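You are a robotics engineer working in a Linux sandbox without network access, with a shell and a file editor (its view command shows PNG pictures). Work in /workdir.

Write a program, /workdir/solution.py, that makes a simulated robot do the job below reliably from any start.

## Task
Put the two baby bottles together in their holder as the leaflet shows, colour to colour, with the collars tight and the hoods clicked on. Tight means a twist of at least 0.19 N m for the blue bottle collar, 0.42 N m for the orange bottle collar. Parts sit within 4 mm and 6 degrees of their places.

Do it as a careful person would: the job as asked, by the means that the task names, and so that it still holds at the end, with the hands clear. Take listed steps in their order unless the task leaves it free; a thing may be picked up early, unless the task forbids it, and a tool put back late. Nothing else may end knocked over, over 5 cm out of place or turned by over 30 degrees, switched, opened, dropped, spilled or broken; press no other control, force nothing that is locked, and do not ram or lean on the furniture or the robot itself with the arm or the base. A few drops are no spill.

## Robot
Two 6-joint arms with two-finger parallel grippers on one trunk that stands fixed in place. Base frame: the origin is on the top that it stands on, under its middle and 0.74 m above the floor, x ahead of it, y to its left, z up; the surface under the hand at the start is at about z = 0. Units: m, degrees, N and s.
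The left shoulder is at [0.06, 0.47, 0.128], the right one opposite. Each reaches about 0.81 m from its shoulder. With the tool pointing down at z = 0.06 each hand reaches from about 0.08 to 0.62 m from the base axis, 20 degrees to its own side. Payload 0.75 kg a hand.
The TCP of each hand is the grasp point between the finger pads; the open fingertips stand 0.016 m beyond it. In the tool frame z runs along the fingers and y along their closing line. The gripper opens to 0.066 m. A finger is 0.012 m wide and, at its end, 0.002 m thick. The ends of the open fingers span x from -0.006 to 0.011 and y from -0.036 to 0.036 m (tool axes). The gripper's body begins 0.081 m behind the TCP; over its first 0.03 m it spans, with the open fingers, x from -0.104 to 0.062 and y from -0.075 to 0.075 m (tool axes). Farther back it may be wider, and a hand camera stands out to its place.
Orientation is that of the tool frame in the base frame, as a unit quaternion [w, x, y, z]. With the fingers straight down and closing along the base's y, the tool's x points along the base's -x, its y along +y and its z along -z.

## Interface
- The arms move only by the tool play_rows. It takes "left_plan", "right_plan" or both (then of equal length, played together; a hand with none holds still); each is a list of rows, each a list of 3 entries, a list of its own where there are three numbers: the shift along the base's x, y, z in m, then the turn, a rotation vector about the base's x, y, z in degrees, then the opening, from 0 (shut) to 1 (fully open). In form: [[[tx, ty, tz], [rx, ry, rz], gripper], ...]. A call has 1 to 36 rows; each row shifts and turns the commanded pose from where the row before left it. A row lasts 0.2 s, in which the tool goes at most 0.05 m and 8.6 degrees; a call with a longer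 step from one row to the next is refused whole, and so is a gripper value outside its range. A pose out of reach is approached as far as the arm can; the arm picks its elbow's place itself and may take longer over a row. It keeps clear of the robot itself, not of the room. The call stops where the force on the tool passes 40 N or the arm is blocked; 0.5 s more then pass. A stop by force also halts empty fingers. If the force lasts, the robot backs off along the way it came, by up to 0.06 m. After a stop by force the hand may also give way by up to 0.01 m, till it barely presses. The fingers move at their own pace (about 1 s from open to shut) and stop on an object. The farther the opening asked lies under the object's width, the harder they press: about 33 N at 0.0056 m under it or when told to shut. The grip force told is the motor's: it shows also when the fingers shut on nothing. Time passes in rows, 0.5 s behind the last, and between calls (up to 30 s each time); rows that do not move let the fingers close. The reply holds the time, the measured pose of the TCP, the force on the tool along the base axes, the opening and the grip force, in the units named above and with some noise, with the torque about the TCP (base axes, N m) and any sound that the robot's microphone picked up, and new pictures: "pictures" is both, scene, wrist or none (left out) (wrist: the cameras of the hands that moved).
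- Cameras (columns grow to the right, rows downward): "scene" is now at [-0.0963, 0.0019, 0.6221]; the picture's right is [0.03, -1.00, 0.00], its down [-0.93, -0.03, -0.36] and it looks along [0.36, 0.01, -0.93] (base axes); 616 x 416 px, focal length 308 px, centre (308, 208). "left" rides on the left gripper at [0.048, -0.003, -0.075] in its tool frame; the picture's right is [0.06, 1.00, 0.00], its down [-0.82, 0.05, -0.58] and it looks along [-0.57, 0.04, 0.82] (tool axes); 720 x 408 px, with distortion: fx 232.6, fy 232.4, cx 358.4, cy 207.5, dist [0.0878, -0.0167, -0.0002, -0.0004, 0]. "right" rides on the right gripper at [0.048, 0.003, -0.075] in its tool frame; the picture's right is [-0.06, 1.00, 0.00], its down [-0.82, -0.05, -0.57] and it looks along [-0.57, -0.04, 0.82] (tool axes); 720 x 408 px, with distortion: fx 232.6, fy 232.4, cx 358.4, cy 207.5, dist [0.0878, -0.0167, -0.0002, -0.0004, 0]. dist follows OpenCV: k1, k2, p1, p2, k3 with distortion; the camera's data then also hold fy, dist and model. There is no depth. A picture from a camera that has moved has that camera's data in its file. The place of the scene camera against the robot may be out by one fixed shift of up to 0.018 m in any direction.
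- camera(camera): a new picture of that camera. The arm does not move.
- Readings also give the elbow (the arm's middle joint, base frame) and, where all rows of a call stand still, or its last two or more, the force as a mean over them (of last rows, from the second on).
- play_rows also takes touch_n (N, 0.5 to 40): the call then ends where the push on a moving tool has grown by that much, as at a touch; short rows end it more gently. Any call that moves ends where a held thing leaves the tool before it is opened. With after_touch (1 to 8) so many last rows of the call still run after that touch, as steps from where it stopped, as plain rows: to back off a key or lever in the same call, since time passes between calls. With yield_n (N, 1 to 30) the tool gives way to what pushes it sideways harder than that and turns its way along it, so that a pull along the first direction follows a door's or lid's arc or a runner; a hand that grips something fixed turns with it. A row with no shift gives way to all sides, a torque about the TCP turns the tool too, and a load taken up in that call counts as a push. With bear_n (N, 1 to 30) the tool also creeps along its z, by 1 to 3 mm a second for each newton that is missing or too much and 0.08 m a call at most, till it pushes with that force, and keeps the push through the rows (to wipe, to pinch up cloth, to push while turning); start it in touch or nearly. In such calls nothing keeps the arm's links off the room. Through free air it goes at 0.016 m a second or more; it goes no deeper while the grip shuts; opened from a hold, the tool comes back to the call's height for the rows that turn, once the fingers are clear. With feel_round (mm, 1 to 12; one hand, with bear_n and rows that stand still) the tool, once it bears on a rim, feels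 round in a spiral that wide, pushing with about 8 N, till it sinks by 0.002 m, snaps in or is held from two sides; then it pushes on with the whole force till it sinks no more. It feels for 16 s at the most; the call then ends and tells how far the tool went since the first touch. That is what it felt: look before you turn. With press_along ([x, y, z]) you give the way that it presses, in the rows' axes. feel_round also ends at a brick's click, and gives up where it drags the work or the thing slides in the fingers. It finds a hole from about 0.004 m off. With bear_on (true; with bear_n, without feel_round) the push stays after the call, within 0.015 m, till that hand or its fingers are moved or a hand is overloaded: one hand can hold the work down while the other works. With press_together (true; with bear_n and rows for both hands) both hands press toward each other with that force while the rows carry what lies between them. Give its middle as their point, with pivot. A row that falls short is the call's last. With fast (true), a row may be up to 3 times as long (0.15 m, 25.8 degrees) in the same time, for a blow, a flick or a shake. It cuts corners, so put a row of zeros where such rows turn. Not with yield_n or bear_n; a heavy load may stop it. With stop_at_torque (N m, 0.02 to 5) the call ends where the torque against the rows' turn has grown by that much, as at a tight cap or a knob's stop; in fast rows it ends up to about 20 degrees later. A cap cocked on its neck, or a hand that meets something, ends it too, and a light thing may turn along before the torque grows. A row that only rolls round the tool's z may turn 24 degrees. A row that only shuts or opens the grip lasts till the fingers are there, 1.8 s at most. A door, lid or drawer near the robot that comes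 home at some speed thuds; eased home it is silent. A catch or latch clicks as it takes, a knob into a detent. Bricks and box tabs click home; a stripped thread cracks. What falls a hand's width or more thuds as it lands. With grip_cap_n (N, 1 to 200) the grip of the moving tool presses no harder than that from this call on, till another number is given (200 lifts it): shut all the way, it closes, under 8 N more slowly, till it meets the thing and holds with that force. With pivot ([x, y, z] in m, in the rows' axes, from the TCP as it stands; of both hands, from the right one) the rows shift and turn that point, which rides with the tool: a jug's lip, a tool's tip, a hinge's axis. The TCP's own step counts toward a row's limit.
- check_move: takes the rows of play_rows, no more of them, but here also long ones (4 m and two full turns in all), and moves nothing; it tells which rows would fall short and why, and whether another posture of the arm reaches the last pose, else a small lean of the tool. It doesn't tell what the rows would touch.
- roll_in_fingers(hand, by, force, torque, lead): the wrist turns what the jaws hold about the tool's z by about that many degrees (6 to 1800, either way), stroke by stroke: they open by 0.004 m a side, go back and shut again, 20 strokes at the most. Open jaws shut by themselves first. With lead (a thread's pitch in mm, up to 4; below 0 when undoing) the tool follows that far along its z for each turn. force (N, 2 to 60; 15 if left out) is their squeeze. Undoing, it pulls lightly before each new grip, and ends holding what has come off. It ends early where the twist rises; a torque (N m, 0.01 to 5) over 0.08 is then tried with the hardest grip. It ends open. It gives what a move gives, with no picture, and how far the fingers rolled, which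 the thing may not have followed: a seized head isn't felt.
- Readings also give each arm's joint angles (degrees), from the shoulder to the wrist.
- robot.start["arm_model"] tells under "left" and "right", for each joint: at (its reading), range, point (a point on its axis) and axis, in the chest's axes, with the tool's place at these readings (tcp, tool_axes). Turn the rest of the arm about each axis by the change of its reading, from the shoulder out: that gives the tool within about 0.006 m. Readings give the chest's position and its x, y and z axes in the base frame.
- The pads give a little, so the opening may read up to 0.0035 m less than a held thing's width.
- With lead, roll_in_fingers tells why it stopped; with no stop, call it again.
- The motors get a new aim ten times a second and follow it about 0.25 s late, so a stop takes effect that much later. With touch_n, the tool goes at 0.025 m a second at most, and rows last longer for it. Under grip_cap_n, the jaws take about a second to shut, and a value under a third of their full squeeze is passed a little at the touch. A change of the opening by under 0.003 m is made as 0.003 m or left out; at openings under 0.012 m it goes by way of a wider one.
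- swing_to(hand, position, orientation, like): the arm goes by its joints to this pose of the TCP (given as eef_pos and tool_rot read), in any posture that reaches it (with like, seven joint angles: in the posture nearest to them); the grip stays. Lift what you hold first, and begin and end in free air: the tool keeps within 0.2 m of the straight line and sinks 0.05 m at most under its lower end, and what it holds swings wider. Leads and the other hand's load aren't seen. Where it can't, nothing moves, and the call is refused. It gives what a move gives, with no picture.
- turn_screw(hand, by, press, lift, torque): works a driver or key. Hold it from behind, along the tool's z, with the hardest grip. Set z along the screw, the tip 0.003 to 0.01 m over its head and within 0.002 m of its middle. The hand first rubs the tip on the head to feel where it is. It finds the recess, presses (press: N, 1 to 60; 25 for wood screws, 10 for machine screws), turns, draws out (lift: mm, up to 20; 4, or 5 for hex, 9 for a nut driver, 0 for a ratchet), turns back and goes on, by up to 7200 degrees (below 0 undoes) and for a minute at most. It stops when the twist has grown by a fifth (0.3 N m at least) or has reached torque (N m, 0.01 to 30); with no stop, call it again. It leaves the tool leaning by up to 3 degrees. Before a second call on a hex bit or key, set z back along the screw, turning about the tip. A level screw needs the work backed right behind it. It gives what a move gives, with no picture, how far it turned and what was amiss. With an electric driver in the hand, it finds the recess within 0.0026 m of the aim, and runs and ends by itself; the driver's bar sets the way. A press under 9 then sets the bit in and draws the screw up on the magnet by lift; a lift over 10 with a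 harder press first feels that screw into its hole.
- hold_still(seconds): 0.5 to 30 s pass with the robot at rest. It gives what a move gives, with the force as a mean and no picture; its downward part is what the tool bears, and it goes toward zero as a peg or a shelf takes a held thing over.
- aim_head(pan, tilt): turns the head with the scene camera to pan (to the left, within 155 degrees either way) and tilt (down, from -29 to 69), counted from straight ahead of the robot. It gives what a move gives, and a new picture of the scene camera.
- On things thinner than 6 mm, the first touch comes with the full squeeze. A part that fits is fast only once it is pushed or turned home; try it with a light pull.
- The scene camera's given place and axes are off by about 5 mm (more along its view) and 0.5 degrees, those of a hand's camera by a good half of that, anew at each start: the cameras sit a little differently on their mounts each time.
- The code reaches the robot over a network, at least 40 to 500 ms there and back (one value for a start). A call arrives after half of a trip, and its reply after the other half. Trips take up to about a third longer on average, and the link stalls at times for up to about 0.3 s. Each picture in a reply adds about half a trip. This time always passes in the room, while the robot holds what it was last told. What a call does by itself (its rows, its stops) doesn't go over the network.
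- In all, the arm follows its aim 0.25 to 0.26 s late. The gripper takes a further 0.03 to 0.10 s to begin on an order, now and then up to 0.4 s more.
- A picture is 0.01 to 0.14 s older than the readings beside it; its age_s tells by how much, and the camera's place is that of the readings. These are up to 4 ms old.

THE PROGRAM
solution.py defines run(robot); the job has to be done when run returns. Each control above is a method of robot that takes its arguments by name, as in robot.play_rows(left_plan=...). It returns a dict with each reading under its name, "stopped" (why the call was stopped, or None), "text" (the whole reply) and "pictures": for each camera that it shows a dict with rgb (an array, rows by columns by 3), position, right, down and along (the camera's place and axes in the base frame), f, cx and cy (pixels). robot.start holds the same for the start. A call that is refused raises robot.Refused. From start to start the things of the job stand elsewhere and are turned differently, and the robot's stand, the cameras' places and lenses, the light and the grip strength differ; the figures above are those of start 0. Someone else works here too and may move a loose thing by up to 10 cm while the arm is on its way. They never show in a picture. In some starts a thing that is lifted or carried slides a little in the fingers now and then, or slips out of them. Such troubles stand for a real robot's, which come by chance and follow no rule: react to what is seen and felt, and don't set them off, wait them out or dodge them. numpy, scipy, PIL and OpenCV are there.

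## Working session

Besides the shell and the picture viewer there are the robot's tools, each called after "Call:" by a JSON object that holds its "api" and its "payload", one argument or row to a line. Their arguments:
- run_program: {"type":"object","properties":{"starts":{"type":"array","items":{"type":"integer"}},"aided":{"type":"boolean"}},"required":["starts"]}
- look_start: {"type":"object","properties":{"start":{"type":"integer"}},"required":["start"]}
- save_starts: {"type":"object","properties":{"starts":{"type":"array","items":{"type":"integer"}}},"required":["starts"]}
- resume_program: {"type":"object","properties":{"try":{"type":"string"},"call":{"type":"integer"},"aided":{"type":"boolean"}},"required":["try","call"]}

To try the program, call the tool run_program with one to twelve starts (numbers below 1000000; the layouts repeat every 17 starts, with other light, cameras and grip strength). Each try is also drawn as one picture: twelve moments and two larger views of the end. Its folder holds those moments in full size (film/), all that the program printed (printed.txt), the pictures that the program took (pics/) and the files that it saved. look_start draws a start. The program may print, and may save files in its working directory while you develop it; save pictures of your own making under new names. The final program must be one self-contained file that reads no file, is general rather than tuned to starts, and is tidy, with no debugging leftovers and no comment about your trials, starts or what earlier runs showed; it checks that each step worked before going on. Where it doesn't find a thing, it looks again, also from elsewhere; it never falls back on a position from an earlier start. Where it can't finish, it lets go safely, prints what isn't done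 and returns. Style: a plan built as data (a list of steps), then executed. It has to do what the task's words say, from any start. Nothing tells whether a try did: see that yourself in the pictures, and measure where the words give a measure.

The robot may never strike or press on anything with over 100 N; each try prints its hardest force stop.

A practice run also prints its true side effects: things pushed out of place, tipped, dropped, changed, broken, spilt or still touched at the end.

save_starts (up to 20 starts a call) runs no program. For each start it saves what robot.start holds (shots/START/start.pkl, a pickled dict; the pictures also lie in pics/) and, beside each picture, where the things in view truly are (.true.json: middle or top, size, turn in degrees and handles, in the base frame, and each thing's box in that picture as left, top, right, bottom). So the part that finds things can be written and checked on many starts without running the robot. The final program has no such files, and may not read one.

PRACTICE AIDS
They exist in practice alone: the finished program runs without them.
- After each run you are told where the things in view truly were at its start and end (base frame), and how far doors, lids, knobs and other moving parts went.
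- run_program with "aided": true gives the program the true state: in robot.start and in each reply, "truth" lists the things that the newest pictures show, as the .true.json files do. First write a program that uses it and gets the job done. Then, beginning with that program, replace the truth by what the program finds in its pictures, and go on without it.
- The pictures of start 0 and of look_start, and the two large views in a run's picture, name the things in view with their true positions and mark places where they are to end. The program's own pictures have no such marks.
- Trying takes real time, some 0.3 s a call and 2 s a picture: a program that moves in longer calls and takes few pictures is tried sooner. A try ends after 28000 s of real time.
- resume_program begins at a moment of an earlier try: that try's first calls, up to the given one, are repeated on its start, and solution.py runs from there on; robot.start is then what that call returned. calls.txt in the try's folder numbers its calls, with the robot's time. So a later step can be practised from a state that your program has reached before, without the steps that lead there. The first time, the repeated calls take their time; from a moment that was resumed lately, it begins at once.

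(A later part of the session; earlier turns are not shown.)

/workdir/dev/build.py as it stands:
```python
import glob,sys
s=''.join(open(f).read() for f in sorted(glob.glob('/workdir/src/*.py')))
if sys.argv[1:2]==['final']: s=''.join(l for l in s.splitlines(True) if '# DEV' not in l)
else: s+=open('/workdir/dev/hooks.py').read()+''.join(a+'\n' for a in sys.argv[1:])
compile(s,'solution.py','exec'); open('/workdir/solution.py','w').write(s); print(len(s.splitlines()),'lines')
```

```bash
cd /workdir; sed -n 1,330p src/h_job.py
```

```text
# ---------------------------------------------------------------- the job

PLAYS_IN_HAND = [(spread(0.3, 0.05, 0.3, 0.1, 0.4, 0.15), 0), (spread(4, 0.4, 6, 0.5, 1.5, 1), 0.07),
                 (spread(8, 1, 8, 2, 12, 4), 0.19)]
PLAYS_AT_REST = [(spread(0.3, 0.3, 0.2, 0.5, 0.5, 0.5), 0), (spread(3, 3, 2, 4, 4, 4), 0.12),
                 (spread(9, 9, 6, 15, 15, 15), 0.22)]
WOBBLING = spread(1, 1, 0.5, 1, 1, 0)
NUDGES = np.array([(0, 0), (0, 0), (1, 0), (-1, 0), (0, 1), (0, -1), (2, 0), (-2, 0)])
VANTAGES = [(0.14, 0.12, 55), (0.02, 0.2, 95), (0.16, 0.27, 130), (0.1, 0.3, 30), (0.2, 0.17, 175), (0.12, 0.42, 70),
            (0.2, 0.0, -20)]


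class Job:
    """The steps of the plan and what they share."""

    def __init__(self, robot):
        shapes = {name: part.shape for name, part in PARTS.items()}
        self.room = Room(robot, {'holder': HOLDER_SHAPE, **shapes, 'mug': MUG_SHAPE})
        self.robot, self.arms, self.things = robot, self.room.arms, self.room.things
        self.done = set()

    # finding

    def overlook(self):
        """Takes the hands out of the way, looks at the whole table and clears up what is in doubt."""
        for arm in self.arms:
            self.room.park(arm)
        for thing, fit in self.room.look().items():
            thing.doubtful |= fit < 0.35 and thing.name != 'mug'
        self.clear_up()

    def clear_up(self):
        for thing in self.things.values():
            if thing.known and thing.doubtful:
                self.examine(thing)

    def scan(self, ahead, inward, yaw):
        """Looks over the table with each hand in turn."""
        for arm in self.arms:
            place = arm.shoulder + [ahead, -inward * arm.side, 0.1]
            self.room.go(arm, frame(place, pointing(-yaw * DEG * arm.side)))
            self.room.look(arm)
            if inward > 0.25:
                self.room.park(arm)

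    def search(self, things):
        for vantage in VANTAGES:
            if all(thing.known for thing in things):
                break
            self.scan(*vantage)
            self.overlook()
        for thing in things:
            if not thing.known:
                self.room.refuted.clear()
                raise Trouble(f'the {thing.name} is nowhere to be seen')

    def survey(self, _):
        room = self.room
        room.find_leaflet(room.snap())
        self.overlook()
        for arm in self.arms:
            room.look(arm, also=arm.fingers)
        for vantage in VANTAGES[:3]:
            self.scan(*vantage)
        room.find_leaflet(room.snap())
        self.search([self.things[name] for name in ['holder', *PARTS]])
        blue, orange = self.things['blue teat'], self.things['orange teat']
        if blue.place()[1] < orange.place()[1]:
            blue.name, orange.name = orange.name, blue.name
            self.things.update({teat.name: teat for teat in (blue, orange)})

    def see(self, arm, thing, moved=0.02):
        """Looks by a hand and insists that a thing, or something on it, is where it should be."""
        expected = thing.place()
        for least in (0.5, 0.4):
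            fits = self.room.look(arm)
            if max(fits.get(part, 0) for part in self.room.stack(thing)) >= least:
                break
            thing.loosen(4 * WOBBLING if thing.parent else STANDING)
        else:
            thing.doubtful = True
            raise Trouble(f'the {thing.name} is not where it was')
        if norm(thing.place() - expected) > moved:
            raise Trouble(f'the {thing.name} has moved')

    def stance(self, place, point, ignore=()):
        """The hand and tool pose that most easily bring a point of the tool to a place."""
        poses = [grip_pose(place, yaw, pitch, point) for yaw in YAWS for pitch in PITCHES[:4]]
        gaps = {arm: self.room.clearance(arm, ignore) for arm in self.arms}
        for _, arm, pose in cheapest_first((strain(arm, gap, pose, 0.015 * Z), arm, pose)
                                           for arm, gap in gaps.items() for pose in poses):
            if arm.clears_body(pose):
                self.room.park(self.room.other(arm))
                return arm, pose
        raise Trouble('no hand can get there')

    def examine(self, thing):
        """Looks closely at a thing that may lie otherwise than thought, and forgets it if it is not there."""
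        room, middle = self.room, apply(thing.pose(), thing.shape.coloured.mean(0))
        try:
            arm, pose = self.stance(middle, IN_VIEW + 0.04 * Z * (len(room.stack(thing)) > 1))
            room.go(arm, pose)
        except Trouble:
            if not thing.parent:
                room.refuted.append((thing.shape, middle))
                self.lose(thing)
            raise
        picture, chain = room.snap(arm), [thing]
        if thing.parent:
            self.things['holder'].loosen(0.3 * STANDING)
            chain = [thing.parent, thing] if thing.parent.parent else chain
            for part in room.stack(chain[0]):
                self.seat(part)
            if thing.shape is RING_SHAPE:
                room.find_turn(picture, thing)
        elif thing.name in PARTS:
            room.find_lie(picture, thing)
        for body in chain:
            room.likeliest(picture, thing, body, [(body.base, *play) for play in PLAYS_AT_REST])
        fit = room.look(arm, picture=picture).get(thing, 1 if thing.parent else 0)
        room.log('examined', thing.name, fit, [round(tilt(body.pose()) / DEG, 1) for body in chain])  # DEV
        room.park(arm)
        thing.doubtful = False
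        if fit < (0.4 if thing.parent else 0.55):
            room.refuted += [(thing.shape, middle)] * (not thing.parent)
            self.lose(thing)
        self.undo([body for body in chain if body.parent and not self.sits(body, 1.5) and not self.fastened(body)])

    def lose(self, thing):
        """Forgets where a thing is, and all that was only laid on it."""
        lost = [part for part in self.room.stack(thing) if part is thing or not self.fastened(part)]
        for part in lost:
            part.parent, part.known, part.doubtful = None, False, True
        self.undo(lost)

    def undo(self, things):
        """Puts the steps that were done with these things back on the list."""
        undone = {step for step in self.done if self.things.get(step.name) in things}
        self.done -= undone
        if undone:
            raise Trouble(f'the {things[0].name} has left its place')

    def fastened(self, thing):
        return any(step.name == thing.name and step.action in ('screw', 'click') for step in self.done)

    def sits(self, thing, slack=1.0, fastened=False):
        """Whether a part was seen upright in its place, either laid on or fastened."""
        part, local = PARTS[thing.name], thing.local()
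        miss = (local[:3, 3] - part.seat) / slack
        return (thing.parent is self.things[part.on] and norm(miss[:2]) < 3 * MM and tilt(local) < 4.5 * DEG * slack
                and -2 * MM < miss[2] < 2 * MM + (0 if fastened else part.rest / slack))

    def seat(self, thing, fastened=False):
        """Takes a part to be upright in its place."""
        part, local, ring = PARTS[thing.name], thing.local(), thing.shape is RING_SHAPE
        fastened = fastened or self.fastened(thing)
        play = 1.5 * MM * (ring or part.on == 'holder')
        place = part.seat + np.clip(local[:3, 3] - part.seat, [-play, -play, 0], [play, play, part.rest * (not fastened)])
        sigma = spread(0.5, 0.5, 0.4, 0.3, 0.3, ring) * (0.4 if fastened else 1)
        thing.attach(thing.parent, frame(place, turn(heading(local[:, 0]) * Z)), sigma)

    def confirm(self, thing, fastened=False):
        """Insists that a part sits in its place, and from then on takes that for known."""
        self.room.log('confirm', thing.name, (thing.local()[:3, 3] - PARTS[thing.name].seat) / MM, tilt(thing.local()) / DEG)  # DEV
        if not self.sits(thing, fastened=fastened):
            thing.doubtful = True
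            raise Trouble(f'the {thing.name} does not sit right')
        self.seat(thing, fastened)

    # choosing a way

    def column(self, thing):
        """A part with the bottle that it belongs on and all on that: what the fingers may come close to."""
        on = PARTS[thing.name].on
        return self.room.stack(thing) + ([] if on == 'holder' else self.room.stack(self.things[on]))

    def routes(self, thing, start, goals):
        """The ways for one hand to carry a part from a pose to a goal, as (strain, arm, grip, goal)."""
        part, routes = PARTS[thing.name], []
        for arm in self.arms:
            from_gap = self.room.clearance(arm, self.column(thing) if thing.parent and thing.parent.parent else [thing])
            gaps = [self.room.clearance(arm, ignore) for ignore in (self.room.stack(thing), self.column(thing))]
            for grips in part.grips(fallen=tilt(start) > 40 * DEG):
                takes = cheapest_first((strain(arm, from_gap, start @ grip, way_back(start @ grip)), grip)
                                       for grip in grips)
                for goal in goals if takes else []:
                    gap, base, best = gaps[bool(goal.target)], goal.base(), takes[0][1]
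                    give = min(strain(arm, gap, base @ laying @ best, (goal.clear + 0.012) * Z)
                               for laying in goal.layings(part.shape, best[:3, 1]))
                    detour = 3 * goal.tip + 20 * goal.tip * (goal.tip > part.tipping)
                    routes += [(take + give + detour, arm, grip, goal) for take, grip in takes]
        return cheapest_first(routes)

    def free_spots(self, thing):
        """Places for a thing on the table between the arms, the roomiest first."""
        tree = cKDTree(np.concatenate([FIXED] + self.room.clouds([thing]))[:, :2])
        places = np.mgrid[0:0.37:0.02, -0.3:0.31:0.02].reshape(2, -1).T
        room, spots = tree.query(places)[0] - thing.shape.radius, []
        for i in np.argsort(0.08 * abs(places[:, 1]) - np.minimum(room, 0.05)):
            if room[i] > 0.008 and all(norm(places[i] - spot) > 0.07 for spot in spots):
                spots.append(places[i])
        return spots[:4]

    def offers(self, thing, seat):
        """Yields ways to bring a part to its seat, or else to the table for a better grip; the best first."""
        part, start, spots = PARTS[thing.name], thing.pose(), self.free_spots(thing)
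        if tilt(start) > 40 * DEG:
            tips = {0, part.tipping / 2, part.tipping, *[lie for lie in part.shape.lies if lie < tilt(start) + 0.3]}
            yield from self.routes(thing, start, [Goal(None, spot, tip) for spot in spots for tip in tips])
            return
        routes = self.routes(thing, start, [seat])
        yield from (route for route in routes if route[0] < 3)
        for spot in spots:
            for onward in self.routes(thing, resting(part.shape, spot, turn(90 * DEG * Z)), [seat])[:1]:
                routes += [(cost + onward[0] + 2, *rest) for cost, *rest in self.routes(thing, start, [Goal(None, spot)])]
        yield from cheapest_first(routes)

    def choose(self, thing, seat):
        """The hand and the grip to take a part with, and the goal to take it to."""
        blocked = set()
        for cost, arm, grip, goal in self.offers(thing, seat):
            if (arm, grip.tobytes()) not in blocked:
                self.room.log('offer', thing.name, cost, arm.hand, 'pitch', (np.pi - tilt(grip)) / DEG, 'goal', None if goal.target else goal.place, goal.tip / DEG)  # DEV
                if arm.clears_body(thing.pose() @ grip):
                    return arm, grip, goal
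                blocked.add((arm, grip.tobytes()))
        raise Trouble(f'no hand can take the {thing.name}')

    # taking and putting

    def reach_round(self, arm, thing, grip, back):
        """Brings the open fingers round a thing, looking on the way."""
        self.room.go(arm, shifted(thing.pose() @ grip, back))
        self.see(arm, thing)
        arm.settle(shifted(thing.pose() @ grip, 0.85 * back), 2 * MM, PAD)
        arm.glide(shifted(thing.pose() @ grip, 4 * MM * unit(back)))
        self.see(arm, thing, moved=6 * MM)
        arm.settle(thing.pose() @ grip, MM, PAD)

    def close(self, arm, thing, width):
        arm.set_opening(0, PARTS[thing.name].squeeze)
        self.room.log('closed', thing.name, arm.opening)  # DEV
        if abs(arm.opening - width) > min(5 * MM, 0.7 * width):
            thing.doubtful = True
            raise Trouble(f'the fingers missed the {thing.name}')

    def take(self, arm, thing, grip):
        pad = grip @ frame(PAD)
        arm.width = HANDLE_WIDTH if abs(pad[0, 3]) > 0.03 else PARTS[thing.name].width
        arm.open()
        self.reach_round(arm, thing, grip, way_back(thing.pose() @ grip))
        self.close(arm, thing, arm.width)
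        held = inv(arm.pose()) @ thing.pose() @ pad
        arm.grasp.attach(arm, frame(held[:3, 3] * [1, 0, 1], turn(turn_vector(held[:3, :3]) * Y)),
                         spread(1, 0.3, 0.7, 0.5, 0.7, 2))
        thing.attach(arm.grasp, inv(pad), np.zeros(6))
        arm.held = thing
        arm.glide(shifted(arm.pose(), 0.04 * Z))

    def check_hold(self, arm, target=None):
        """Looks how the part lies in the fingers, and where its target is."""
        thing, part, picture = arm.held, PARTS[arm.held.name], self.room.snap(arm)
        if part.squeeze < 20:
            share = np.clip((arm.opening + 0.5 * MM) / (part.width + 2.5 * MM), 0.85, 1)
            thing.shape = part.shape.squashed(thing.base[1, :3], share)
        self.room.likeliest(picture, thing, arm.grasp, [(arm.grasp.base, *play) for play in PLAYS_IN_HAND])
        fits = self.room.look(arm, picture=picture)
        if fits.get(thing, 0) < 0.4:
            raise Trouble(f'the {thing.name} does not show in the fingers')
        if target and max([fits[body] for body in self.room.stack(target) if body in fits], default=1) < 0.5:
            self.see(arm, target)

    def tool_for(self, arm, goal, laying, height, nudge=(0, 0)):
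        """The tool's pose that has the held part so high over a laying, nudged along the tool's x and y."""
        tool = goal.base() @ laying @ inv(arm.held.pose()) @ arm.pose()
        return shifted(tool, [*tool[:2, :2] @ nudge, height])

    def hover(self, arm, goal):
        """Brings the held part over its goal, after a look at it from beside that. Gives its laying there."""
        thing, room = arm.held, self.room
        for aside in [0.04] * bool(goal.target) + [0] * 3:
            gap = room.clearance(arm, self.column(thing) if goal.target else room.stack(thing))
            layings = goal.layings(thing.shape, (inv(thing.pose()) @ arm.pose())[:3, 1])
            offers = cheapest_first((strain(arm, gap, self.tool_for(arm, goal, laying, MM), goal.clear * Z, 0.59), laying)
                                    for laying in layings)
            laying = next((laying for _, laying in offers if arm.clears_body(self.tool_for(arm, goal, laying, 0))), None)
            if laying is None:
                raise Trouble(f'the {thing.name} cannot be put down in this grip')
            pose = self.tool_for(arm, goal, laying, goal.clear + 0.012, (aside, 0))
            if aside and strain(arm, room.clearance(arm), pose, MM * Z) == np.inf:
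                continue
            room.go(arm, pose)
            if goal.target:
                goal.target.loosen(WOBBLING if goal.target.parent else 0.3 * STANDING)
            self.check_hold(arm, None if aside else goal.target)
            if norm((self.tool_for(arm, goal, laying, 0) - arm.pose())[:2, 3]) < 0.012:
                return laying
        raise Trouble(f'the {thing.name} does not come over its place')

    def lower(self, arm, goal, laying, nudge):
        """Lowers the held part from just over its goal till it meets something. Tells whether it is home."""
        def left():
            return (arm.pose() - self.tool_for(arm, goal, laying, 0))[2, 3]

        for height in np.linspace(goal.entry, -2 * MM, int(goal.entry / (7 * MM)) + 2)[1:]:
            if not arm.blocked:
                arm.glide(self.tool_for(arm, goal, laying, height, nudge), step=2 * MM, free=False)
            self.room.log('lower', height / MM, 'left', left() / MM, 'off', (arm.pose() - self.tool_for(arm, goal, laying, 0))[:2, 3] / MM, arm.push)  # DEV
            if left() > height + 4.5 * MM:
                break
        arm.glide(shifted(arm.pose(), 0.3 * MM * Z), free=False)
        home = max(2 * MM, goal.entry / 3) if goal.target else np.inf
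        if left() > home:
            self.check_hold(arm)
        return left() < home

    def put(self, arm, goal):
        """Lays the held part down at a goal and lets go."""
        thing, laying = arm.held, self.hover(arm, goal)

        def settle(height, within, nudge=(0, 0)):
            tool = self.tool_for(arm, goal, laying, height, nudge)
            if steps_between(arm.pose(), tool, np.inf, 20 * DEG) > 1:
                raise Trouble(f'the {thing.name} has turned in the fingers')
            arm.settle(tool, within, apply(inv(arm.pose()), thing.place()))

        if goal.clear > goal.entry:
            settle(goal.clear + 5 * MM, 2 * MM)
        for nudge in NUDGES * max(1.5 * MM, goal.entry / 7):
            settle(goal.entry + 5 * MM, 2 * MM)
```

```bash
cd /workdir; sed -n 331,700p src/h_job.py; cat src/i_plan.py
```

```text
            self.check_hold(arm, goal.target)
            settle(goal.entry + 2.5 * MM, 0.6 * MM if goal.target else 3 * MM, nudge)
            if self.lower(arm, goal, laying, nudge):
                break
        else:
            raise Trouble(f'the {thing.name} does not go in')
        self.let_go(arm)
        if goal.tip:
            rights_itself = goal.tip <= PARTS[thing.name].tipping
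            thing.attach(None, resting(thing.shape, goal.place) if rights_itself else laying, STANDING)
            thing.doubtful = True
        else:
            thing.attach(goal.target, laying, spread(1, 1, 2, 2, 2, 3) if goal.target else STANDING)
            self.see(arm, thing)
        self.withdraw(arm)

    def let_go(self, arm):
        if arm.held:
            arm.held.shape, arm.held = PARTS[arm.held.name].shape, None
        arm.open()

    def fit(self, name):
        """Takes a part and lays it in its place."""
        thing, part = self.things[name], PARTS[name]
        seat = Goal(self.things[part.on], part.seat + part.rest * Z, 0, part.entry - part.rest, part.clear - part.rest)
        for _ in range(7):
            self.overlook()
            self.search([thing, seat.target])
            if self.sits(thing):
                return self.confirm(thing)
            arm, grip, goal = self.choose(thing, seat)
            self.take(arm, thing, grip)
            self.put(arm, goal)
            if goal is seat:
                return self.confirm(thing)
        raise Trouble(f'the {name} cannot be brought to its place')

    # turning

    def sweep(self, arm, collar, pitch, other_joints=None):
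        """The longest free turn of a hand on a collar, clockwise, as (strain, first yaw, angle)."""
        gap = self.room.clearance(arm, self.column(collar), other_joints)
        ahead = heading(collar.place() - arm.shoulder)
        yaws = ahead + np.radians(np.arange(50, -51, -5) if pitch else np.arange(155, -156, -10))
        costs = [strain(arm, gap, self.on_collar(collar, yaw, pitch), 0.025 * Z) for yaw in yaws]
        limit = min(costs) + 3
        runs = [list(run) for free, run in itertools.groupby(zip(costs, yaws), lambda pair: pair[0] < limit) if free]
        run = np.array(max(runs, key=len, default=[(np.inf, 0)]))
        return run[:, 0].mean() + 4 * pitch ** 2, run[0, 1], run[0, 1] - run[-1, 1]

    def turner(self, collar):
        """The best hand to turn a collar alone, as (arm, pitch, first yaw, angle)."""
        offers = [(arm, pitch, *self.sweep(arm, collar, pitch)) for arm in self.arms for pitch in PITCHES[:4]]
        arm, pitch, _, first, angle = min(offers, key=lambda offer: offer[2] + 10 / (offer[4] + 0.01))
        self.room.log('turner', arm.hand, pitch / DEG, first / DEG, angle / DEG)  # DEV
        if angle < 25 * DEG:
            raise Trouble(f'no hand has room to turn the {collar.name}')
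        return arm, pitch, first, angle

    def on_collar(self, collar, yaw, pitch):
        part = PARTS[collar.name]
        height = part.waist + (part.grip - part.waist) * np.cos(pitch) + MM + 3 * MM * np.sin(pitch)
        return grip_pose(collar.place() + height * Z, yaw, pitch, PAD * [0.5, 1, 1])

    def grasp_collar(self, arm, collar, yaw, pitch):
        """Takes hold of a collar. Gives the tool's pose as a function of the angle screwed clockwise."""
        def over(yaw, height=8 * MM):
            return shifted(self.on_collar(collar, yaw, pitch), height * Z)

        if norm(apply(arm.pose(), PAD) - collar.place()) > 0.03:
            self.room.go(arm, over(yaw, 0.035))
            self.see(arm, collar.parent)
        else:
            ahead = heading(collar.place() - arm.shoulder)
            now = ahead + wrap(heading(arm.pose()[:, 1]) - np.pi / 2 - ahead)
            arm.follow([arm.reach(over(angle)) for angle in np.linspace(now, yaw, int(abs(yaw - now) / (7 * DEG)) + 2)])
        arm.settle(over(yaw), 2 * MM, PAD)
        self.inspect(arm, collar)
        arm.settle(over(yaw, 0), 0.8 * MM, PAD)
        self.close(arm, collar, PARTS[collar.name].width)
        start = arm.pose()
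        middle = apply(start, apply(inv(start), collar.place() + 0.008 * Z) * [1, 0, 1])
        return lambda angle: shifted(pivoted(middle, -angle * Z) @ start, -angle * THREAD * Z)

    def inspect(self, arm, collar):
        """Looks how far down a collar is, and how the handles under it are turned."""
        if not self.fastened(collar):
            collar.loosen(spread(0.2, 0.2, 1.5, 1, 1, 0))
        collar.parent.loosen(WOBBLING)
        self.things['holder'].loosen(0.3 * STANDING)
        if self.things['handle ring'].parent is collar.parent:
            self.room.find_turn(self.room.snap(arm), self.things['handle ring'])
        self.see(arm, collar)

    def spin(self, arm, tool, angle, press):
        """Turns a grasped collar while pressing on it, and lets go."""
        angles = [0, 0, *np.linspace(0, angle, int(abs(angle) / (6 * DEG)) + 3), angle, angle]
        arm.bear([tool(a) for a in angles], [press / 3, press / 1.5] + [press] * (len(angles) - 4) + [press / 2, 0])
        self.let_go(arm)

    def screw(self, name):
        """Runs a collar down its thread; pressing on it keeps the bottle from turning along."""
        collar = self.things[name]
        self.overlook()
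        arm, pitch, first, angle = self.turner(collar)
        whole = max(collar.local()[2, 3] - PARTS[name].seat[2], 0) / THREAD + 60 * DEG
        strokes = int(whole / angle) + 1
        for _ in range(strokes):
            tool = self.grasp_collar(arm, collar, first - (angle - whole / strokes) / 2, pitch)
            self.spin(arm, tool, whole / strokes, 15)
            collar.base = shifted(collar.base, -(whole - 60 * DEG) / strokes * THREAD * Z)
        arm.glide(shifted(arm.pose(), 0.012 * Z))
        self.inspect(arm, collar)
        self.withdraw(arm)
        self.confirm(collar, fastened=True)

    def handles_off(self):
        """The angle between the handles and the holder."""
        ring, holder = [heading(self.things[name].pose()[:, 0]) for name in ('handle ring', 'holder')]
        return wrap(ring - holder, np.pi)

    def align(self, name):
        """Turns the bottle by its collar till the handles lie along the holder."""
        collar = next(thing for thing in self.room.stack(self.things[name].parent) if PARTS[thing.name].twist)
        for _ in range(5):
            self.room.log('handles', self.handles_off() / DEG)  # DEV
            if abs(self.handles_off()) < 2 * DEG:
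                return
            self.overlook()
            arm, pitch, first, angle = self.turner(collar)
            by = np.clip(self.handles_off(), -angle, angle)
            tool = self.grasp_collar(arm, collar, first - (angle - by) / 2, pitch)
            self.spin(arm, tool, np.clip(self.handles_off(), by - 3 * DEG, by + 3 * DEG), 2)
            arm.glide(shifted(arm.pose(), 0.012 * Z))
            self.inspect(arm, collar)
            self.withdraw(arm)
        raise Trouble('the handles do not line up')

    def steadier(self, collar):
        """One hand's grip on the bottle's side and its way back, with the other hand's pitch and turn on the collar."""
        bottle, offers = collar.parent, []
        for arm in self.arms:
            gap = self.room.clearance(arm, [bottle])
            for yaw, pitch in itertools.product(np.radians(np.arange(-180, 180, 10)), np.radians([65, 75])):
                grip = grip_pose(0.054 * Z, yaw, pitch)
                pose = bottle.pose() @ grip
                back = 0.02 * Z - 0.045 * unit(pose[:3, 2] * [1, 1, 0])
                cost = strain(arm, gap, pose, back)
                for lean in np.radians([0, 10, 20, 28, 35, 42, 50]) if cost < np.inf else []:
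                    more, first, angle = self.sweep(self.room.other(arm), collar, lean, arm.reach(pose))
                    if angle > 12 * DEG:
                        offers.append((cost + more + 1 / angle, arm, grip, back, lean, first, angle))
        for offer in cheapest_first(offers):
            self.room.log('steadier', offer[0], offer[1].hand, heading(offer[2][:, 2]) / DEG, 180 - tilt(offer[2]) / DEG, np.degrees(offer[4:]))  # DEV
            if offer[1].clears_body(bottle.pose() @ offer[2]):
                return offer[1:]
        return None

    def twist(self, arm, tool, angle, enough, press):
        """Turns a grasped collar bit by bit till the twist is enough or grows no more. Gives the twist reached."""
        felt, done = [0.0] * 8, 0.0
        arm.bear([tool(0)] * 3, [press / 3, press / 1.5, press])
        while done < angle and np.mean(felt[-3:]) < enough:
            if min(felt[-8:]) > enough - 0.2 and sum(felt[-4:]) < sum(felt[-8:-4]):
                break
            done += (5 if felt[-1] < enough - 0.2 else 2.5 if felt[-1] < enough else 0.3) * DEG
            arm.bear([tool(done)], press)
            felt.append(arm.twist)
            self.room.twist_log(arm, done)  # DEV
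        arm.bear([tool(done - felt[-1] / STIFFNESS[5] * share) for share in (0.4, 0.8, 0.8)], [press, press / 2, 0])
        self.let_go(arm)
        return np.convolve(felt, np.ones(3) / 3).max()

    def tighten(self, name):
        """Tightens a collar while the other hand holds the bottle or, where it cannot, while pressing hard."""
        collar, needed = self.things[name], PARTS[name].twist
        self.overlook()
        if help_offered := self.steadier(collar):
            helper, grip, back, pitch, first, angle = help_offered
            arm, by, press = self.room.other(helper), min(angle, 40 * DEG), 4
            self.reach_round(helper, collar.parent, grip, back)
            self.close(helper, collar.parent, PARTS[collar.parent.name].width)
        else:
            arm, pitch, first, angle = self.turner(collar)
            by, press = min(angle, 60 * DEG), 32
        for _ in range(round(120 * DEG / by)):
            tool = self.grasp_collar(arm, collar, first - (angle - by) / 2, pitch)
            felt = self.twist(arm, tool, by, needed + 0.25, press)
            if felt > needed + 0.15:
                break
        self.withdraw(arm)
        self.withdraw(self.room.other(arm))
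        self.inspect(arm, collar)
        self.confirm(collar, fastened=True)
        if felt < needed + 0.07:
            raise Trouble(f'the {name} took only {felt:.2f} N m')

    # pressing

    def click(self, name):
        """Presses on top of a hood with the fingertips till it snaps on."""
        hood = self.things[name]
        self.clear_up()
        arm, pose = self.stance(apply(hood.pose(), hood.shape.points[:, 2].max() * Z), FINGERTIP, self.column(hood))
        grip = shifted(pose, -hood.place())
        self.room.go(arm, shifted(pose, 0.015 * Z))
        self.see(arm, hood)
        arm.set_opening(0.014)
        touch = shifted(grip, hood.place())
        arm.settle(shifted(touch, 2 * MM * Z), 1.5 * MM, FINGERTIP)
        arm.heard = ''
        for force in range(4, 35, 3):
            arm.bear([shifted(touch, np.clip((arm.pose() - touch)[2, 3], -4 * MM, 0) * Z)], force)
            self.room.log('press', force, arm.reply[arm.hand + '_force'], (arm.pose() - touch)[:3, 3] / MM, arm.heard)  # DEV
            if arm.heard or norm((arm.pose() - touch)[:2, 3]) > 8 * MM:
                break
        arm.bear([touch] * 2, [force / 2, 0])
        arm.glide(shifted(touch, 0.015 * Z))
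        self.let_go(arm)
        if 'snap' not in arm.heard and 'click' not in arm.heard:
            hood.doubtful = True
            raise Trouble(f'the {name} did not click')
        hood.attach(hood.parent, frame(PARTS[name].seat), 0.2 * WOBBLING)

    # ending

    def withdraw(self, arm):
        """Backs a hand out of whatever it is at; an empty one opens first."""
        if not arm.held:
            self.let_go(arm)
        tool = arm.pose()
        if tool[2, 3] < 0.18:
            sideways = tool[2, 2] > -0.5 and not arm.held
            back = 0.02 * Z - 0.05 * unit(tool[:3, 2] * [1, 1, 0]) if sideways else min(0.055, 0.19 - tool[2, 3]) * Z
            share = next((share for share in (1, 0.6, 0.3) if arm.inverse(shifted(tool, share * back)) is not None), 0)
            arm.glide(shifted(tool, share * back))
        if not arm.held:
            arm.width = WIDEST
            arm.open()

    def set_down(self, arm, spot):
        """Feels for the table with a part that lies in the fingers in an unknown way, and lets go there."""
        thing = arm.held
        pose = frame([*spot, 0], pointing(heading(spot - arm.shoulder[:2])))
        self.room.go(arm, shifted(pose, 0.12 * Z))
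        for height in np.arange(0.11, 0.021, -0.008):
            arm.glide(shifted(pose, height * Z), step=3 * MM, free=False)
            if arm.pose()[2, 3] > height + 3 * MM:
                break
        self.let_go(arm)
        self.lose(thing)
        arm.glide(shifted(pose, 0.16 * Z))

    def recover(self):
        """Frees the hands for another go at a step."""
        reply, troubles = self.robot.hold_still(seconds=3), (Trouble, self.robot.Refused)
        for arm in self.arms:
            arm.note(reply)
            if arm.slipped():
                self.dropped(arm)
        for arm in sorted(self.arms, key=lambda arm: -arm.pose()[2, 3]):
            with suppress(*troubles):
                self.withdraw(arm)
        for arm, blindly in itertools.product(self.arms, (False, True)):
            for spot in self.free_spots(arm.held)[:2] if arm.held else []:
                with suppress(*troubles):
                    if arm.held and blindly:
                        self.set_down(arm, spot)
                    elif arm.held:
                        self.put(arm, Goal(None, spot))
                if arm.slipped():
                    return self.recover()

    def dropped(self, arm):
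        """Notes that the held part has left the fingers; over its seat it may have fallen into place."""
        thing, part = arm.held, PARTS[arm.held.name]
        target, thing.shape, arm.held = self.things[part.on], part.shape, None
        if target.known and norm((thing.place() - apply(target.pose(), part.seat))[:2]) < 0.025:
            thing.attach(target, frame(part.seat + part.rest * Z), WOBBLING)
            thing.doubtful = True
        else:
            self.lose(thing)

    def review(self, _):
        """Looks the finished bottles over."""
        for name in ('blue hood', 'orange hood', 'handle ring'):
            thing = self.things[name]
            thing.parent.loosen(WOBBLING)
            self.examine(thing)
            if not (self.sits(thing, 1.3, fastened=True) and self.sits(thing.parent, 1.3)):
                raise Trouble(f'the {name} does not sit right')
        self.align('handle ring')
        self.overlook()


# ---------------------------------------------------------------- the plan

Step = namedtuple('Step', 'number action name')
PLAN = [Step(number, *step) for number, step in enumerate([
    ('survey', 'table'),
    ('fit', 'blue bottle'),
    ('fit', 'orange bottle'),
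    ('fit', 'handle ring'),
    ('fit', 'blue teat'),
    ('fit', 'orange teat'),
    ('fit', 'blue collar'),
    ('screw', 'blue collar'),
    ('fit', 'orange collar'),
    ('screw', 'orange collar'),
    ('align', 'handle ring'),
    ('tighten', 'blue collar'),
    ('tighten', 'orange collar'),
    ('align', 'handle ring'),
    ('fit', 'blue hood'),
    ('click', 'blue hood'),
    ('fit', 'orange hood'),
    ('click', 'orange hood'),
    ('review', 'work'),
])]
TRIES = {'survey': 3, 'fit': 8, 'screw': 4, 'align': 3, 'tighten': 3, 'click': 3, 'review': 2}
NEEDED_TO_GO_ON = ('survey', 'fit', 'screw')


def run(robot):
    job, failures = Job(robot), Counter()
    dev_start(job)  # DEV
    while steps := [step for step in PLAN if step not in job.done and failures[step] < TRIES[step.action]]:
        step = steps[0]
        dev_step(job, step)  # DEV
        try:
            getattr(job, step.action)(step.name)
            job.done.add(step)
        except (Trouble, robot.Refused) as trouble:
            print(f'Trying to {step.action} the {step.name}: {trouble}')
            failures[step] += 1
            job.recover()
            if failures[step] == TRIES[step.action] and step.action in NEEDED_TO_GO_ON:
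                break
    for arm in job.arms:
        with suppress(Trouble, robot.Refused):
            job.room.park(arm)
    left = [f'{step.action} the {step.name}' for step in PLAN if step not in job.done]
    print('Not done: ' + ', '.join(left) if left else 'Both bottles are put together.')
```

```bash
cd /workdir; cat dev/hooks.py; cat dev/l.sh dev/ld.py dev/ed.py
```

```text
# ======== DEV hooks
import pickle, os, time, sys, glob, traceback
np.set_printoptions(precision=2, suppress=True, linewidth=220)
_LOG = []; _N = {'calls': 0, 'pics': 0}; _LINES = []
def _fmt(a):
    if isinstance(a, np.ndarray): return str(np.round(a, 3 if abs(a).max(initial=0) < 0.7 else 1).tolist())
    return f'{a:.4g}' if isinstance(a, float) else str(a)
def _log(*a):
    with open('log.txt', 'a') as f: f.write(f"{_N['calls']} " + ' '.join(map(_fmt, a)) + '\n')
Room.log = lambda self, *a: _log(*a)
_print = print
def print(*a):
    _log('PRINT', *a); _print(_N['calls'], *[str(x)[:160] for x in a])
_HALF = {'teat': .0205, 'holder': .015, 'ring': -.0191, 'mug': .048, 'bottle': .0575, 'collar': .0085, 'hood': .022}
def _true(truth, b):
    k = b.name.split()[-1]; c = apply(b.pose(), _HALF[k] * Z)
    T = [t for t in truth if t['name'].split()[-1] == k and (k not in ('bottle', 'collar', 'hood') or t['name'].split()[0] == b.name.split()[0])]
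    if not T: return None
    t = min(T, key=lambda t: norm(t['centre'] - c)); return t, (c - t['centre']) / MM
def _short(n): return ''.join(w[0] for w in n.split()[:-1]) + n.split()[-1][:4]
def _bodies(room):
    B = {'head': room.head, 'leaflet': room.leaflet, **room.things}
    for a in room.arms: B.update({a.hand + 'cam': a.camera, a.hand + 'grasp': a.grasp, a.hand + 'f0': a.fingers[0], a.hand + 'f1': a.fingers[1]})
    return B
def _state(room):
    B = _bodies(room); names = {id(b): n for n, b in B.items()}; names.update({id(a): 'ARM' + a.hand for a in room.arms}); names[id(None)] = None
    return dict(mean=room.belief.mean.copy(), cov=room.belief.cov.copy(),
                bodies={n: (names[id(b.parent)], b.base.copy(), b.known, b.at, 1) for n, b in B.items()}, doubtful=[n for n, b in B.items() if b.doubtful],
                arms={a.hand: dict({k: v for k, v in vars(a).items() if isinstance(v, (np.ndarray, float, bool, int))}, held=names[id(a.held)]) for a in room.arms})
def _restore(room, S):
    B = _bodies(room); B.update({'ARM' + a.hand: a for a in room.arms}); B[None] = None
    room.belief.mean, room.belief.cov = S['mean'].copy(), S['cov'].copy()
    for n, (p, base, known, at, sq) in S['bodies'].items():
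        b = B[n]; b.parent, b.base, b.known, b.at = B[p], base, known, at
        b.doubtful = n in S.get('doubtful', [])
    for a in room.arms: vars(a).update(pickle.loads(pickle.dumps(S['arms'][a.hand]))); a.held = B[a.held]
_snap = Room.snap
def snap(self, arm=None):
    S = _state(self); p = _snap(self, arm); _N['pics'] += 1; d = self.reply['pictures'][p.camera.name]; p.rgb = d['rgb']
    if not OFFLINE:
        os.makedirs('st', exist_ok=True)
        pickle.dump(dict(state=S, cam=p.camera.name, data=dict(d, rgb=cv2.imencode('.png', d['rgb'])[1]), truth=self.reply.get('truth')), open(f"st/{_N['calls']}.pkl", 'wb'))
    return p
Room.snap = snap
def report(self, pic, fits):
    o = []; cam = pic.camera.place(); truth = self.reply.get('truth') or []
    for b in sorted(fits, key=lambda b: norm(b.place() - cam)):
        s = f'{_short(b.name)} {fits[b]:.2f}'; t = b.name != 'finger' and _true(truth, b); near = norm(b.place() - cam) < 0.22
        if t and (near or norm(t[1]) > 12) and b.name != 'mug': s += f' {np.round(t[1], 1).tolist()} t{tilt(b.pose()) / DEG:.1f}/{t[0]["tilt"]}'
        if t and near and b.name == 'handle ring': s += f' yaw{wrap(heading(b.pose()[:, 0]) - t[0]["yaw"] * DEG, np.pi) / DEG:.1f}'
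        if near or fits[b] < 0.7 or '[' in s: o.append(s)
    _log('look', pic.camera.name, f'n={len(fits)}', '; '.join(o), 'UNKNOWN' * any(not t.known for t in self.things.values() if t.name != 'mug'), *[_short(n) for n, t in self.things.items() if not t.known and n != 'mug'])
    self.last = pic, fits
Room.report = report
def guess_log(self, pic, b, guess, score):
    t = _true(self.reply.get('truth') or [], b)
    _log('    guess', b.name, round(guess[1][0] / MM, 1), f'{score:.2f}', f't{tilt(b.pose()) / DEG:.1f}', *([f'/{t[0]["tilt"]}', np.round(t[1], 1).tolist()] if t else []))
Room.guess_log = guess_log
_note = Arm.note
def note(self, reply):
    self.reply = reply; _note(self, reply)
    _LOG.append((_N['calls'], self.hand, getattr(self, 'aim', None), self.read, self.pose(), {k: v for k, v in reply.items() if k not in ('pictures', 'text', 'arm_model')}))
    extra = [x for x in reply.get('text', '').split('\n') if x and not x.startswith(('left_', 'right_', 'time_s', 'chest', 'head', 'left joints', 'right joints', 'pictures', 'stops so'))]
    if extra and _N['calls']: _log('   !!', str(extra)[:400])
Arm.note = note
_settle = Arm.settle
def settle(self, goal, within, point=(0, 0, 0)):
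    n = _N['calls']; _settle(self, goal, within, point); _log('  settle', _N['calls'] - n, 'calls', goal[:3, 3], 'miss', np.round((apply(self.pose(), point) - apply(goal, point)) / MM, 1).tolist())
Arm.settle = settle
def twist_log(self, arm, done):
    r = arm.reply; o = self.other(arm); T = []
    if AIDED and TWIST_TRUTH: T = [(_short(t['name']), t['centre'][2], t['yaw'], t['tilt']) for t in self.robot.camera(camera='scene')['truth'] if norm(t['centre'][:2] - arm.pose()[:2, 3]) < 0.02 and 'teat' not in t['name']]
    _log('  twist', done / DEG, arm.twist, 'j6', (arm.aim - arm.read)[5] * 10, 'other', r[o.hand + '_ft_torque'][2], 'F', r.get(arm.hand + '_mean force'), arm.pose()[:3, 3] / MM, *T)
Room.twist_log = twist_log
DROPS = {}
def _drop(job, arm, when):
    key = int(round(job.robot.start['left_eef_pos'][0] * 1e4)); D = DROPS.get(key, DROPS.get(0, {})); n = arm.held.name
    if D.get(n, (0,))[0] == when:
        _, z, ang = D.pop(n); P = arm.pose()
        if when == 'take': arm.glide(shifted(P, z * Z) @ frame(rotation=turn(-ang * DEG * Y)))
        arm.set_opening(WIDEST); arm.set_opening(0); raise Trouble('dev drop')
_take, _check_hold = Job.take, Job.check_hold
def take(self, arm, thing, grip): _take(self, arm, thing, grip); _drop(self, arm, 'take')
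def check_hold(self, arm, target=None): _drop(self, arm, 'over' if target else 'aside'); _check_hold(self, arm, target)
Job.take, Job.check_hold = take, check_hold
class _Counted:
    def __init__(s, rb): s._rb = rb
    def __getattr__(s, k):
        v = getattr(s._rb, k)
        if k in ('start', 'Refused'): return v
        def call(*a, **kw):
            _N['calls'] += 1; return v(*a, **kw)
        return call
OFFLINE = False; AIDED = False; TWIST_TRUTH = False; RESUME = None; STOP = None
def dev_start(job):
    global AIDED
    AIDED = 'truth' in job.robot.start
    if RESUME:
        S = pickle.load(open(f'/workdir/runs/{RESUME[0]}/st/step{RESUME[1]}.pkl', 'rb')); _restore(job.room, S['state']); job.done = {s for s in PLAN if tuple(s) in S['done']}; _N['calls'] = RESUME[1]
class _Stop(Exception): pass
def dev_step(job, step):
    os.makedirs('st', exist_ok=True); pickle.dump(dict(state=_state(job.room), done={tuple(s) for s in job.done}), open(f"st/step{_N['calls']}.pkl", 'wb'))
    _log('STEP', *step, 'pics', _N['pics'], 't', max(a.reply['time_s'] for a in job.arms), 'cpu', time.process_time())
    if step[1:] == STOP: raise _Stop
_run = run
def run(robot):
    if 'pictures' not in robot.start or 'left' not in robot.start['pictures'] or 'right' not in robot.start['pictures']:
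        robot.start['pictures'] = {h: robot.camera(camera=h)['pictures'][h] for h in ('left', 'right')}
    t0 = time.time()
    try: _run(_Counted(robot))
    except _Stop: pass
    finally:
        pickle.dump(_LOG, open('log.pkl', 'wb')); print('pics', _N['pics'], 'real', round(time.time() - t0), 'cpu', round(time.process_time()))
#!/bin/bash
# l.sh RUN from to : log lines
awk -v a=${2:-0} -v b=${3:-99999} '$1>=a && $1<=b' /workdir/runs/$1/log.txt | cut -c1-${W:-210}
# load program offline with hooks
import glob,sys,os,pickle
for f in sorted(glob.glob('/workdir/src/*.py'))+['/workdir/dev/hooks.py']: exec(compile(open(f).read(),f,'exec'))
OFFLINE=True; print=_print; _log=lambda *a: print(*map(_fmt,a))
exec(open('/workdir/dev/vt.py').read().split("shapes_par.py').read())")[1])
class Fake:
    class Refused(Exception): pass
    def __init__(s): s.start=pickle.load(open('/workdir/shots/0/start.pkl','rb'))
    def camera(s,camera): return s.reply
    def check_move(s,**k): return {'text':''}
def rundir(r): return glob.glob(f'/workdir/runs/{r}*' if '_' not in r else f'/workdir/runs/{r}')[0]
def load(r,c):
    S=pickle.load(open(f'{rundir(r)}/st/{c}.pkl','rb')); rb=Fake(); job=Job(rb); _restore(job.room,S['state']); arm=None
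    if 'cam' in S:
        d=dict(S['data']); d['rgb']=cv2.imdecode(d['rgb'],1); rb.reply={'pictures':{S['cam']:d},'truth':S['truth']}; arm={'left':job.arms[0],'right':job.arms[1]}.get(S['cam'])
    return job,arm
import glob
def rep(f,*pairs):
    p=glob.glob(f'/workdir/src/{f}_*.py')[0] if len(f)==1 else f; s=open(p).read()
    for a,b in zip(pairs[::2],pairs[1::2]):
        assert s.count(a)==1,(s.count(a),a); s=s.replace(a,b)
    open(p,'w').write(s)
def block(f,start,end,new):
    p=glob.glob(f'/workdir/src/{f}_*.py')[0] if len(f)==1 else f; s=open(p).read()
    assert s.count(start)==1,(s.count(start),start); i=s.index(start); j=s.index(end,i+len(start)); open(p,'w').write(s[:i]+new+s[j:])
```

```bash
cd /workdir; export OMP_NUM_THREADS=1 OPENBLAS_NUM_THREADS=1; python3 dev/build.py "TRIES=dict.fromkeys(TRIES,4)"; python3 -m pyflakes solution.py 2>/dev/null | head; ls runs | tail -8
```

```text
1939 lines
024_start1
024_start2
024_start3
024_start4
025_start0
025_start4
025_start5
025_start9
```

Call:
{"api": "run_program", "payload": {
  "starts": [4,5,6,7],
  "aided": true
}}

```text
start 4: the program ran to its end; ended at 1199 s after 571 calls; force stops 0; side effects: none; picture: runs/026_start4/film.png
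truly, at the start (base frame, m): bottle holder middle [0.185, 0.138, 0.015], turned -86.0 degrees; blue baby bottle middle [0.292, -0.033, 0.058], turned 179.0 degrees; bottle teat middle [0.209, 0.512, 0.021], turned -112.0 degrees; orange baby bottle middle [0.15, -0.247, 0.058], turned -159.0 degrees; bottle teat middle [0.091, -0.006, 0.021], turned -169.0 degrees; orange handle ring middle [-0.011, -0.218, 0.025], turned -105.0 degrees; blue bottle collar middle [0.272, -0.197, 0.009], turned 49.0 degrees; blue bottle hood middle [0.295, 0.242, 0.022], turned 37.0 degrees; orange bottle collar middle [0.286, 0.354, 0.009], turned -19.0 degrees; orange bottle hood middle [0.085, -0.118, 0.022], turned -115.0 degrees; leaflet middle [0.491, 0.051, 0.133], turned -96.0 degrees; mug middle [0.53, 0.62, 0.048], turned -50.0 degrees
truly, at the end (base frame, m): bottle holder middle [0.186, 0.138, 0.015], turned -87.0 degrees; blue baby bottle middle [0.183, 0.198, 0.064], turned 99.0 degrees; orange baby bottle middle [0.19, 0.077, 0.064], turned 120.0 degrees; orange handle ring middle [0.19, 0.077, 0.085], turned -86.0 degrees; blue bottle collar middle [0.183, 0.198, 0.119], turned -16.0 degrees; blue bottle hood middle [0.183, 0.198, 0.143], turned 11.0 degrees; orange bottle collar middle [0.19, 0.077, 0.118], turned -142.0 degrees; orange bottle hood middle [0.19, 0.077, 0.143], turned -102.0 degrees; mug middle [0.53, 0.62, 0.048], turned -50.0 degrees
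571 Both bottles are put together.
571 pics 134 real 1594 cpu 95

start 5: the program ran to its end; ended at 1348 s after 582 calls; force stops 0; side effects: none; picture: runs/026_start5/film.png
truly, at the start (base frame, m): bottle holder middle [0.174, -0.012, 0.015], turned -85.0 degrees; blue baby bottle middle [0.042, 0.118, 0.058], turned 82.0 degrees; bottle teat middle [0.282, -0.044, 0.021], turned 91.0 degrees; orange baby bottle middle [0.282, 0.072, 0.058], turned -6.0 degrees; bottle teat middle [0.075, -0.126, 0.021], turned 15.0 degrees; orange handle ring middle [0.161, -0.219, 0.025], turned -108.0 degrees; blue bottle collar middle [0.031, -0.334, 0.009], turned 180.0 degrees; blue bottle hood middle [0.256, 0.179, 0.022], turned -167.0 degrees; orange bottle collar middle [0.157, 0.25, 0.009], turned -148.0 degrees; orange bottle hood middle [0.256, -0.3, 0.022], turned 130.0 degrees; leaflet middle [0.446, 0.024, 0.133], turned -89.0 degrees
truly, at the end (base frame, m): bottle holder middle [0.174, -0.012, 0.015], turned -86.0 degrees; blue baby bottle middle [0.169, 0.046, 0.064], turned 27.0 degrees; orange baby bottle middle [0.178, -0.072, 0.064], turned -89.0 degrees; bottle teat middle [0.178, -0.072, 0.137], turned -68.0 degrees; orange handle ring middle [0.178, -0.072, 0.085], turned 94.0 degrees; blue bottle collar middle [0.169, 0.046, 0.119], turned -57.0 degrees; blue bottle hood middle [0.169, 0.046, 0.143], turned -178.0 degrees; orange bottle collar middle [0.178, -0.072, 0.118], turned 135.0 degrees; orange bottle hood middle [0.178, -0.072, 0.143], turned 161.0 degrees; mug middle [0.53, 0.52, 0.048], turned -50.0 degrees
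201 Trying to fit the blue collar: the blue bottle is not where it was
582 Both bottles are put together.
582 pics 135 real 1818 cpu 109

start 6: the program crashed; ended at 242 s after 123 calls; force stops 0; side effects: none; picture: runs/026_start6/film.png
truly, at the start (base frame, m): bottle holder middle [0.193, 0.08, 0.015], turned 72.0 degrees; blue baby bottle middle [0.258, 0.386, 0.058], turned 55.0 degrees; bottle teat middle [0.038, 0.21, 0.021], turned -57.0 degrees; orange baby bottle middle [0.322, -0.084, 0.058], turned 103.0 degrees; bottle teat middle [0.058, -0.173, 0.021], turned -170.0 degrees; orange handle ring middle [0.221, -0.435, 0.025], turned -127.0 degrees; blue bottle collar middle [0.038, -0.281, 0.009], turned 71.0 degrees; blue bottle hood middle [0.137, 0.299, 0.022], turned -37.0 degrees; orange bottle collar middle [0.244, 0.275, 0.009], turned -22.0 degrees; orange bottle hood middle [0.181, -0.138, 0.022], turned -61.0 degrees; leaflet middle [0.488, -0.024, 0.133], turned -93.0 degrees
truly, at the end (base frame, m): bottle holder middle [0.193, 0.08, 0.015], turned 72.0 degrees; blue baby bottle middle [0.21, 0.137, 0.064], turned 22.0 degrees; bottle teat middle [0.012, 0.14, 0.021], turned -62.0 degrees; orange baby bottle middle [0.173, 0.022, 0.064], turned 115.0 degrees; bottle teat middle [0.058, -0.173, 0.021], turned -170.0 degrees; orange handle ring middle [0.173, 0.021, 0.085], turned 12.0 degrees; blue bottle collar middle [0.038, -0.281, 0.009], turned 71.0 degrees; blue bottle hood middle [0.137, 0.299, 0.022], turned -37.0 degrees; orange bottle collar middle [0.244, 0.275, 0.009], turned -22.0 degrees; orange bottle hood middle [0.181, -0.138, 0.022], turned -61.0 degrees
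123 pics 34 real 247 cpu 20
Traceback (most recent call last):
  File "solution.py", line 1935, in run
    try: _run(_Counted(robot))
         ~~~~^^^^^^^^^^^^^^^^^
  File "solution.py", line 1811, in run
    getattr(job, step.action)(step.name)
    ~~~~~~~~~~~~~~~~~~~~~~~~~^^^^^^^^^^^
  File "solution.py", line 1512, in fit
    self.take(arm, thing, grip)
    ~~~~~~~~~^^^^^^^^^^^^^^^^^^
  File "solution.py", line 1908, in take
    def take(self, arm, thing, grip): _take(self, arm, thing, grip); _drop(self, arm, 'take')
                                      ~~~~~^^^^^^^^^^^^^^^^^^^^^^^^
  File "solution.py", line 1401, in take
    self.reach_round(arm, thing, grip, way_back(thing.pose() @ grip))
    ~~~~~~~~~~~~~~~~^^^^^^^^^^^^^^^^^^^^^^^^^^^^^^^^^^^^^^^^^^^^^^^^^
  File "solution.py", line 1384, in reach_round
    self.see(arm, thing)
    ~~~~~~~~^^^^^^^^^^^^
  File "solution.py", line 1226, in see
    fits = self.room.look(arm)
  File "solution.py", line 867, in look
    found = self.spot(picture, [thing for thing in loose if not thing.known or fits.get(thing, 1) < 0.35])
  File "solution.py", line 919, in spot
    taken = [MAST[:1, :3]] + self.clouds(absent + [self.things['holder']] * thing.doubtful)
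                                                  ~~~~~~~~~~~~~~~~~~~~~~~~^~~~~~~~~~~~~~~~
TypeError: can't multiply sequence by non-int of type 'numpy.bool'

start 7: the program ran to its end; ended at 1197 s after 518 calls; force stops 0; side effects: none; picture: runs/026_start7/film.png
truly, at the start (base frame, m): bottle holder middle [0.164, 0.094, 0.015], turned -99.0 degrees; blue baby bottle middle [0.209, 0.482, 0.058], turned 166.0 degrees; bottle teat middle [0.165, 0.289, 0.021], turned 14.0 degrees; orange baby bottle middle [0.292, -0.058, 0.058], turned 18.0 degrees; bottle teat middle [0.006, -0.184, 0.021], turned -115.0 degrees; orange handle ring middle [0.108, -0.094, 0.025], turned 159.0 degrees; blue bottle collar middle [0.146, -0.188, 0.009], turned 20.0 degrees; blue bottle hood middle [0.302, 0.329, 0.022], turned 164.0 degrees; orange bottle collar middle [0.296, 0.078, 0.009], turned -179.0 degrees; orange bottle hood middle [0.037, -0.295, 0.022], turned -22.0 degrees; leaflet middle [0.461, 0.046, 0.133], turned -93.0 degrees
truly, at the end (base frame, m): bottle holder middle [0.164, 0.094, 0.015], turned -100.0 degrees; blue baby bottle middle [0.175, 0.152, 0.064], turned 32.0 degrees; orange baby bottle middle [0.154, 0.035, 0.064], turned 23.0 degrees; orange handle ring middle [0.154, 0.035, 0.085], turned 80.0 degrees; blue bottle collar middle [0.175, 0.152, 0.119], turned -42.0 degrees; blue bottle hood middle [0.175, 0.152, 0.143], turned 124.0 degrees; orange bottle collar middle [0.154, 0.035, 0.118], turned 144.0 degrees; orange bottle hood middle [0.154, 0.035, 0.143], turned -64.0 degrees; mug middle [0.53, 0.62, 0.048], turned -50.0 degrees
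518 Both bottles are put together.
518 pics 116 real 1553 cpu 93
```

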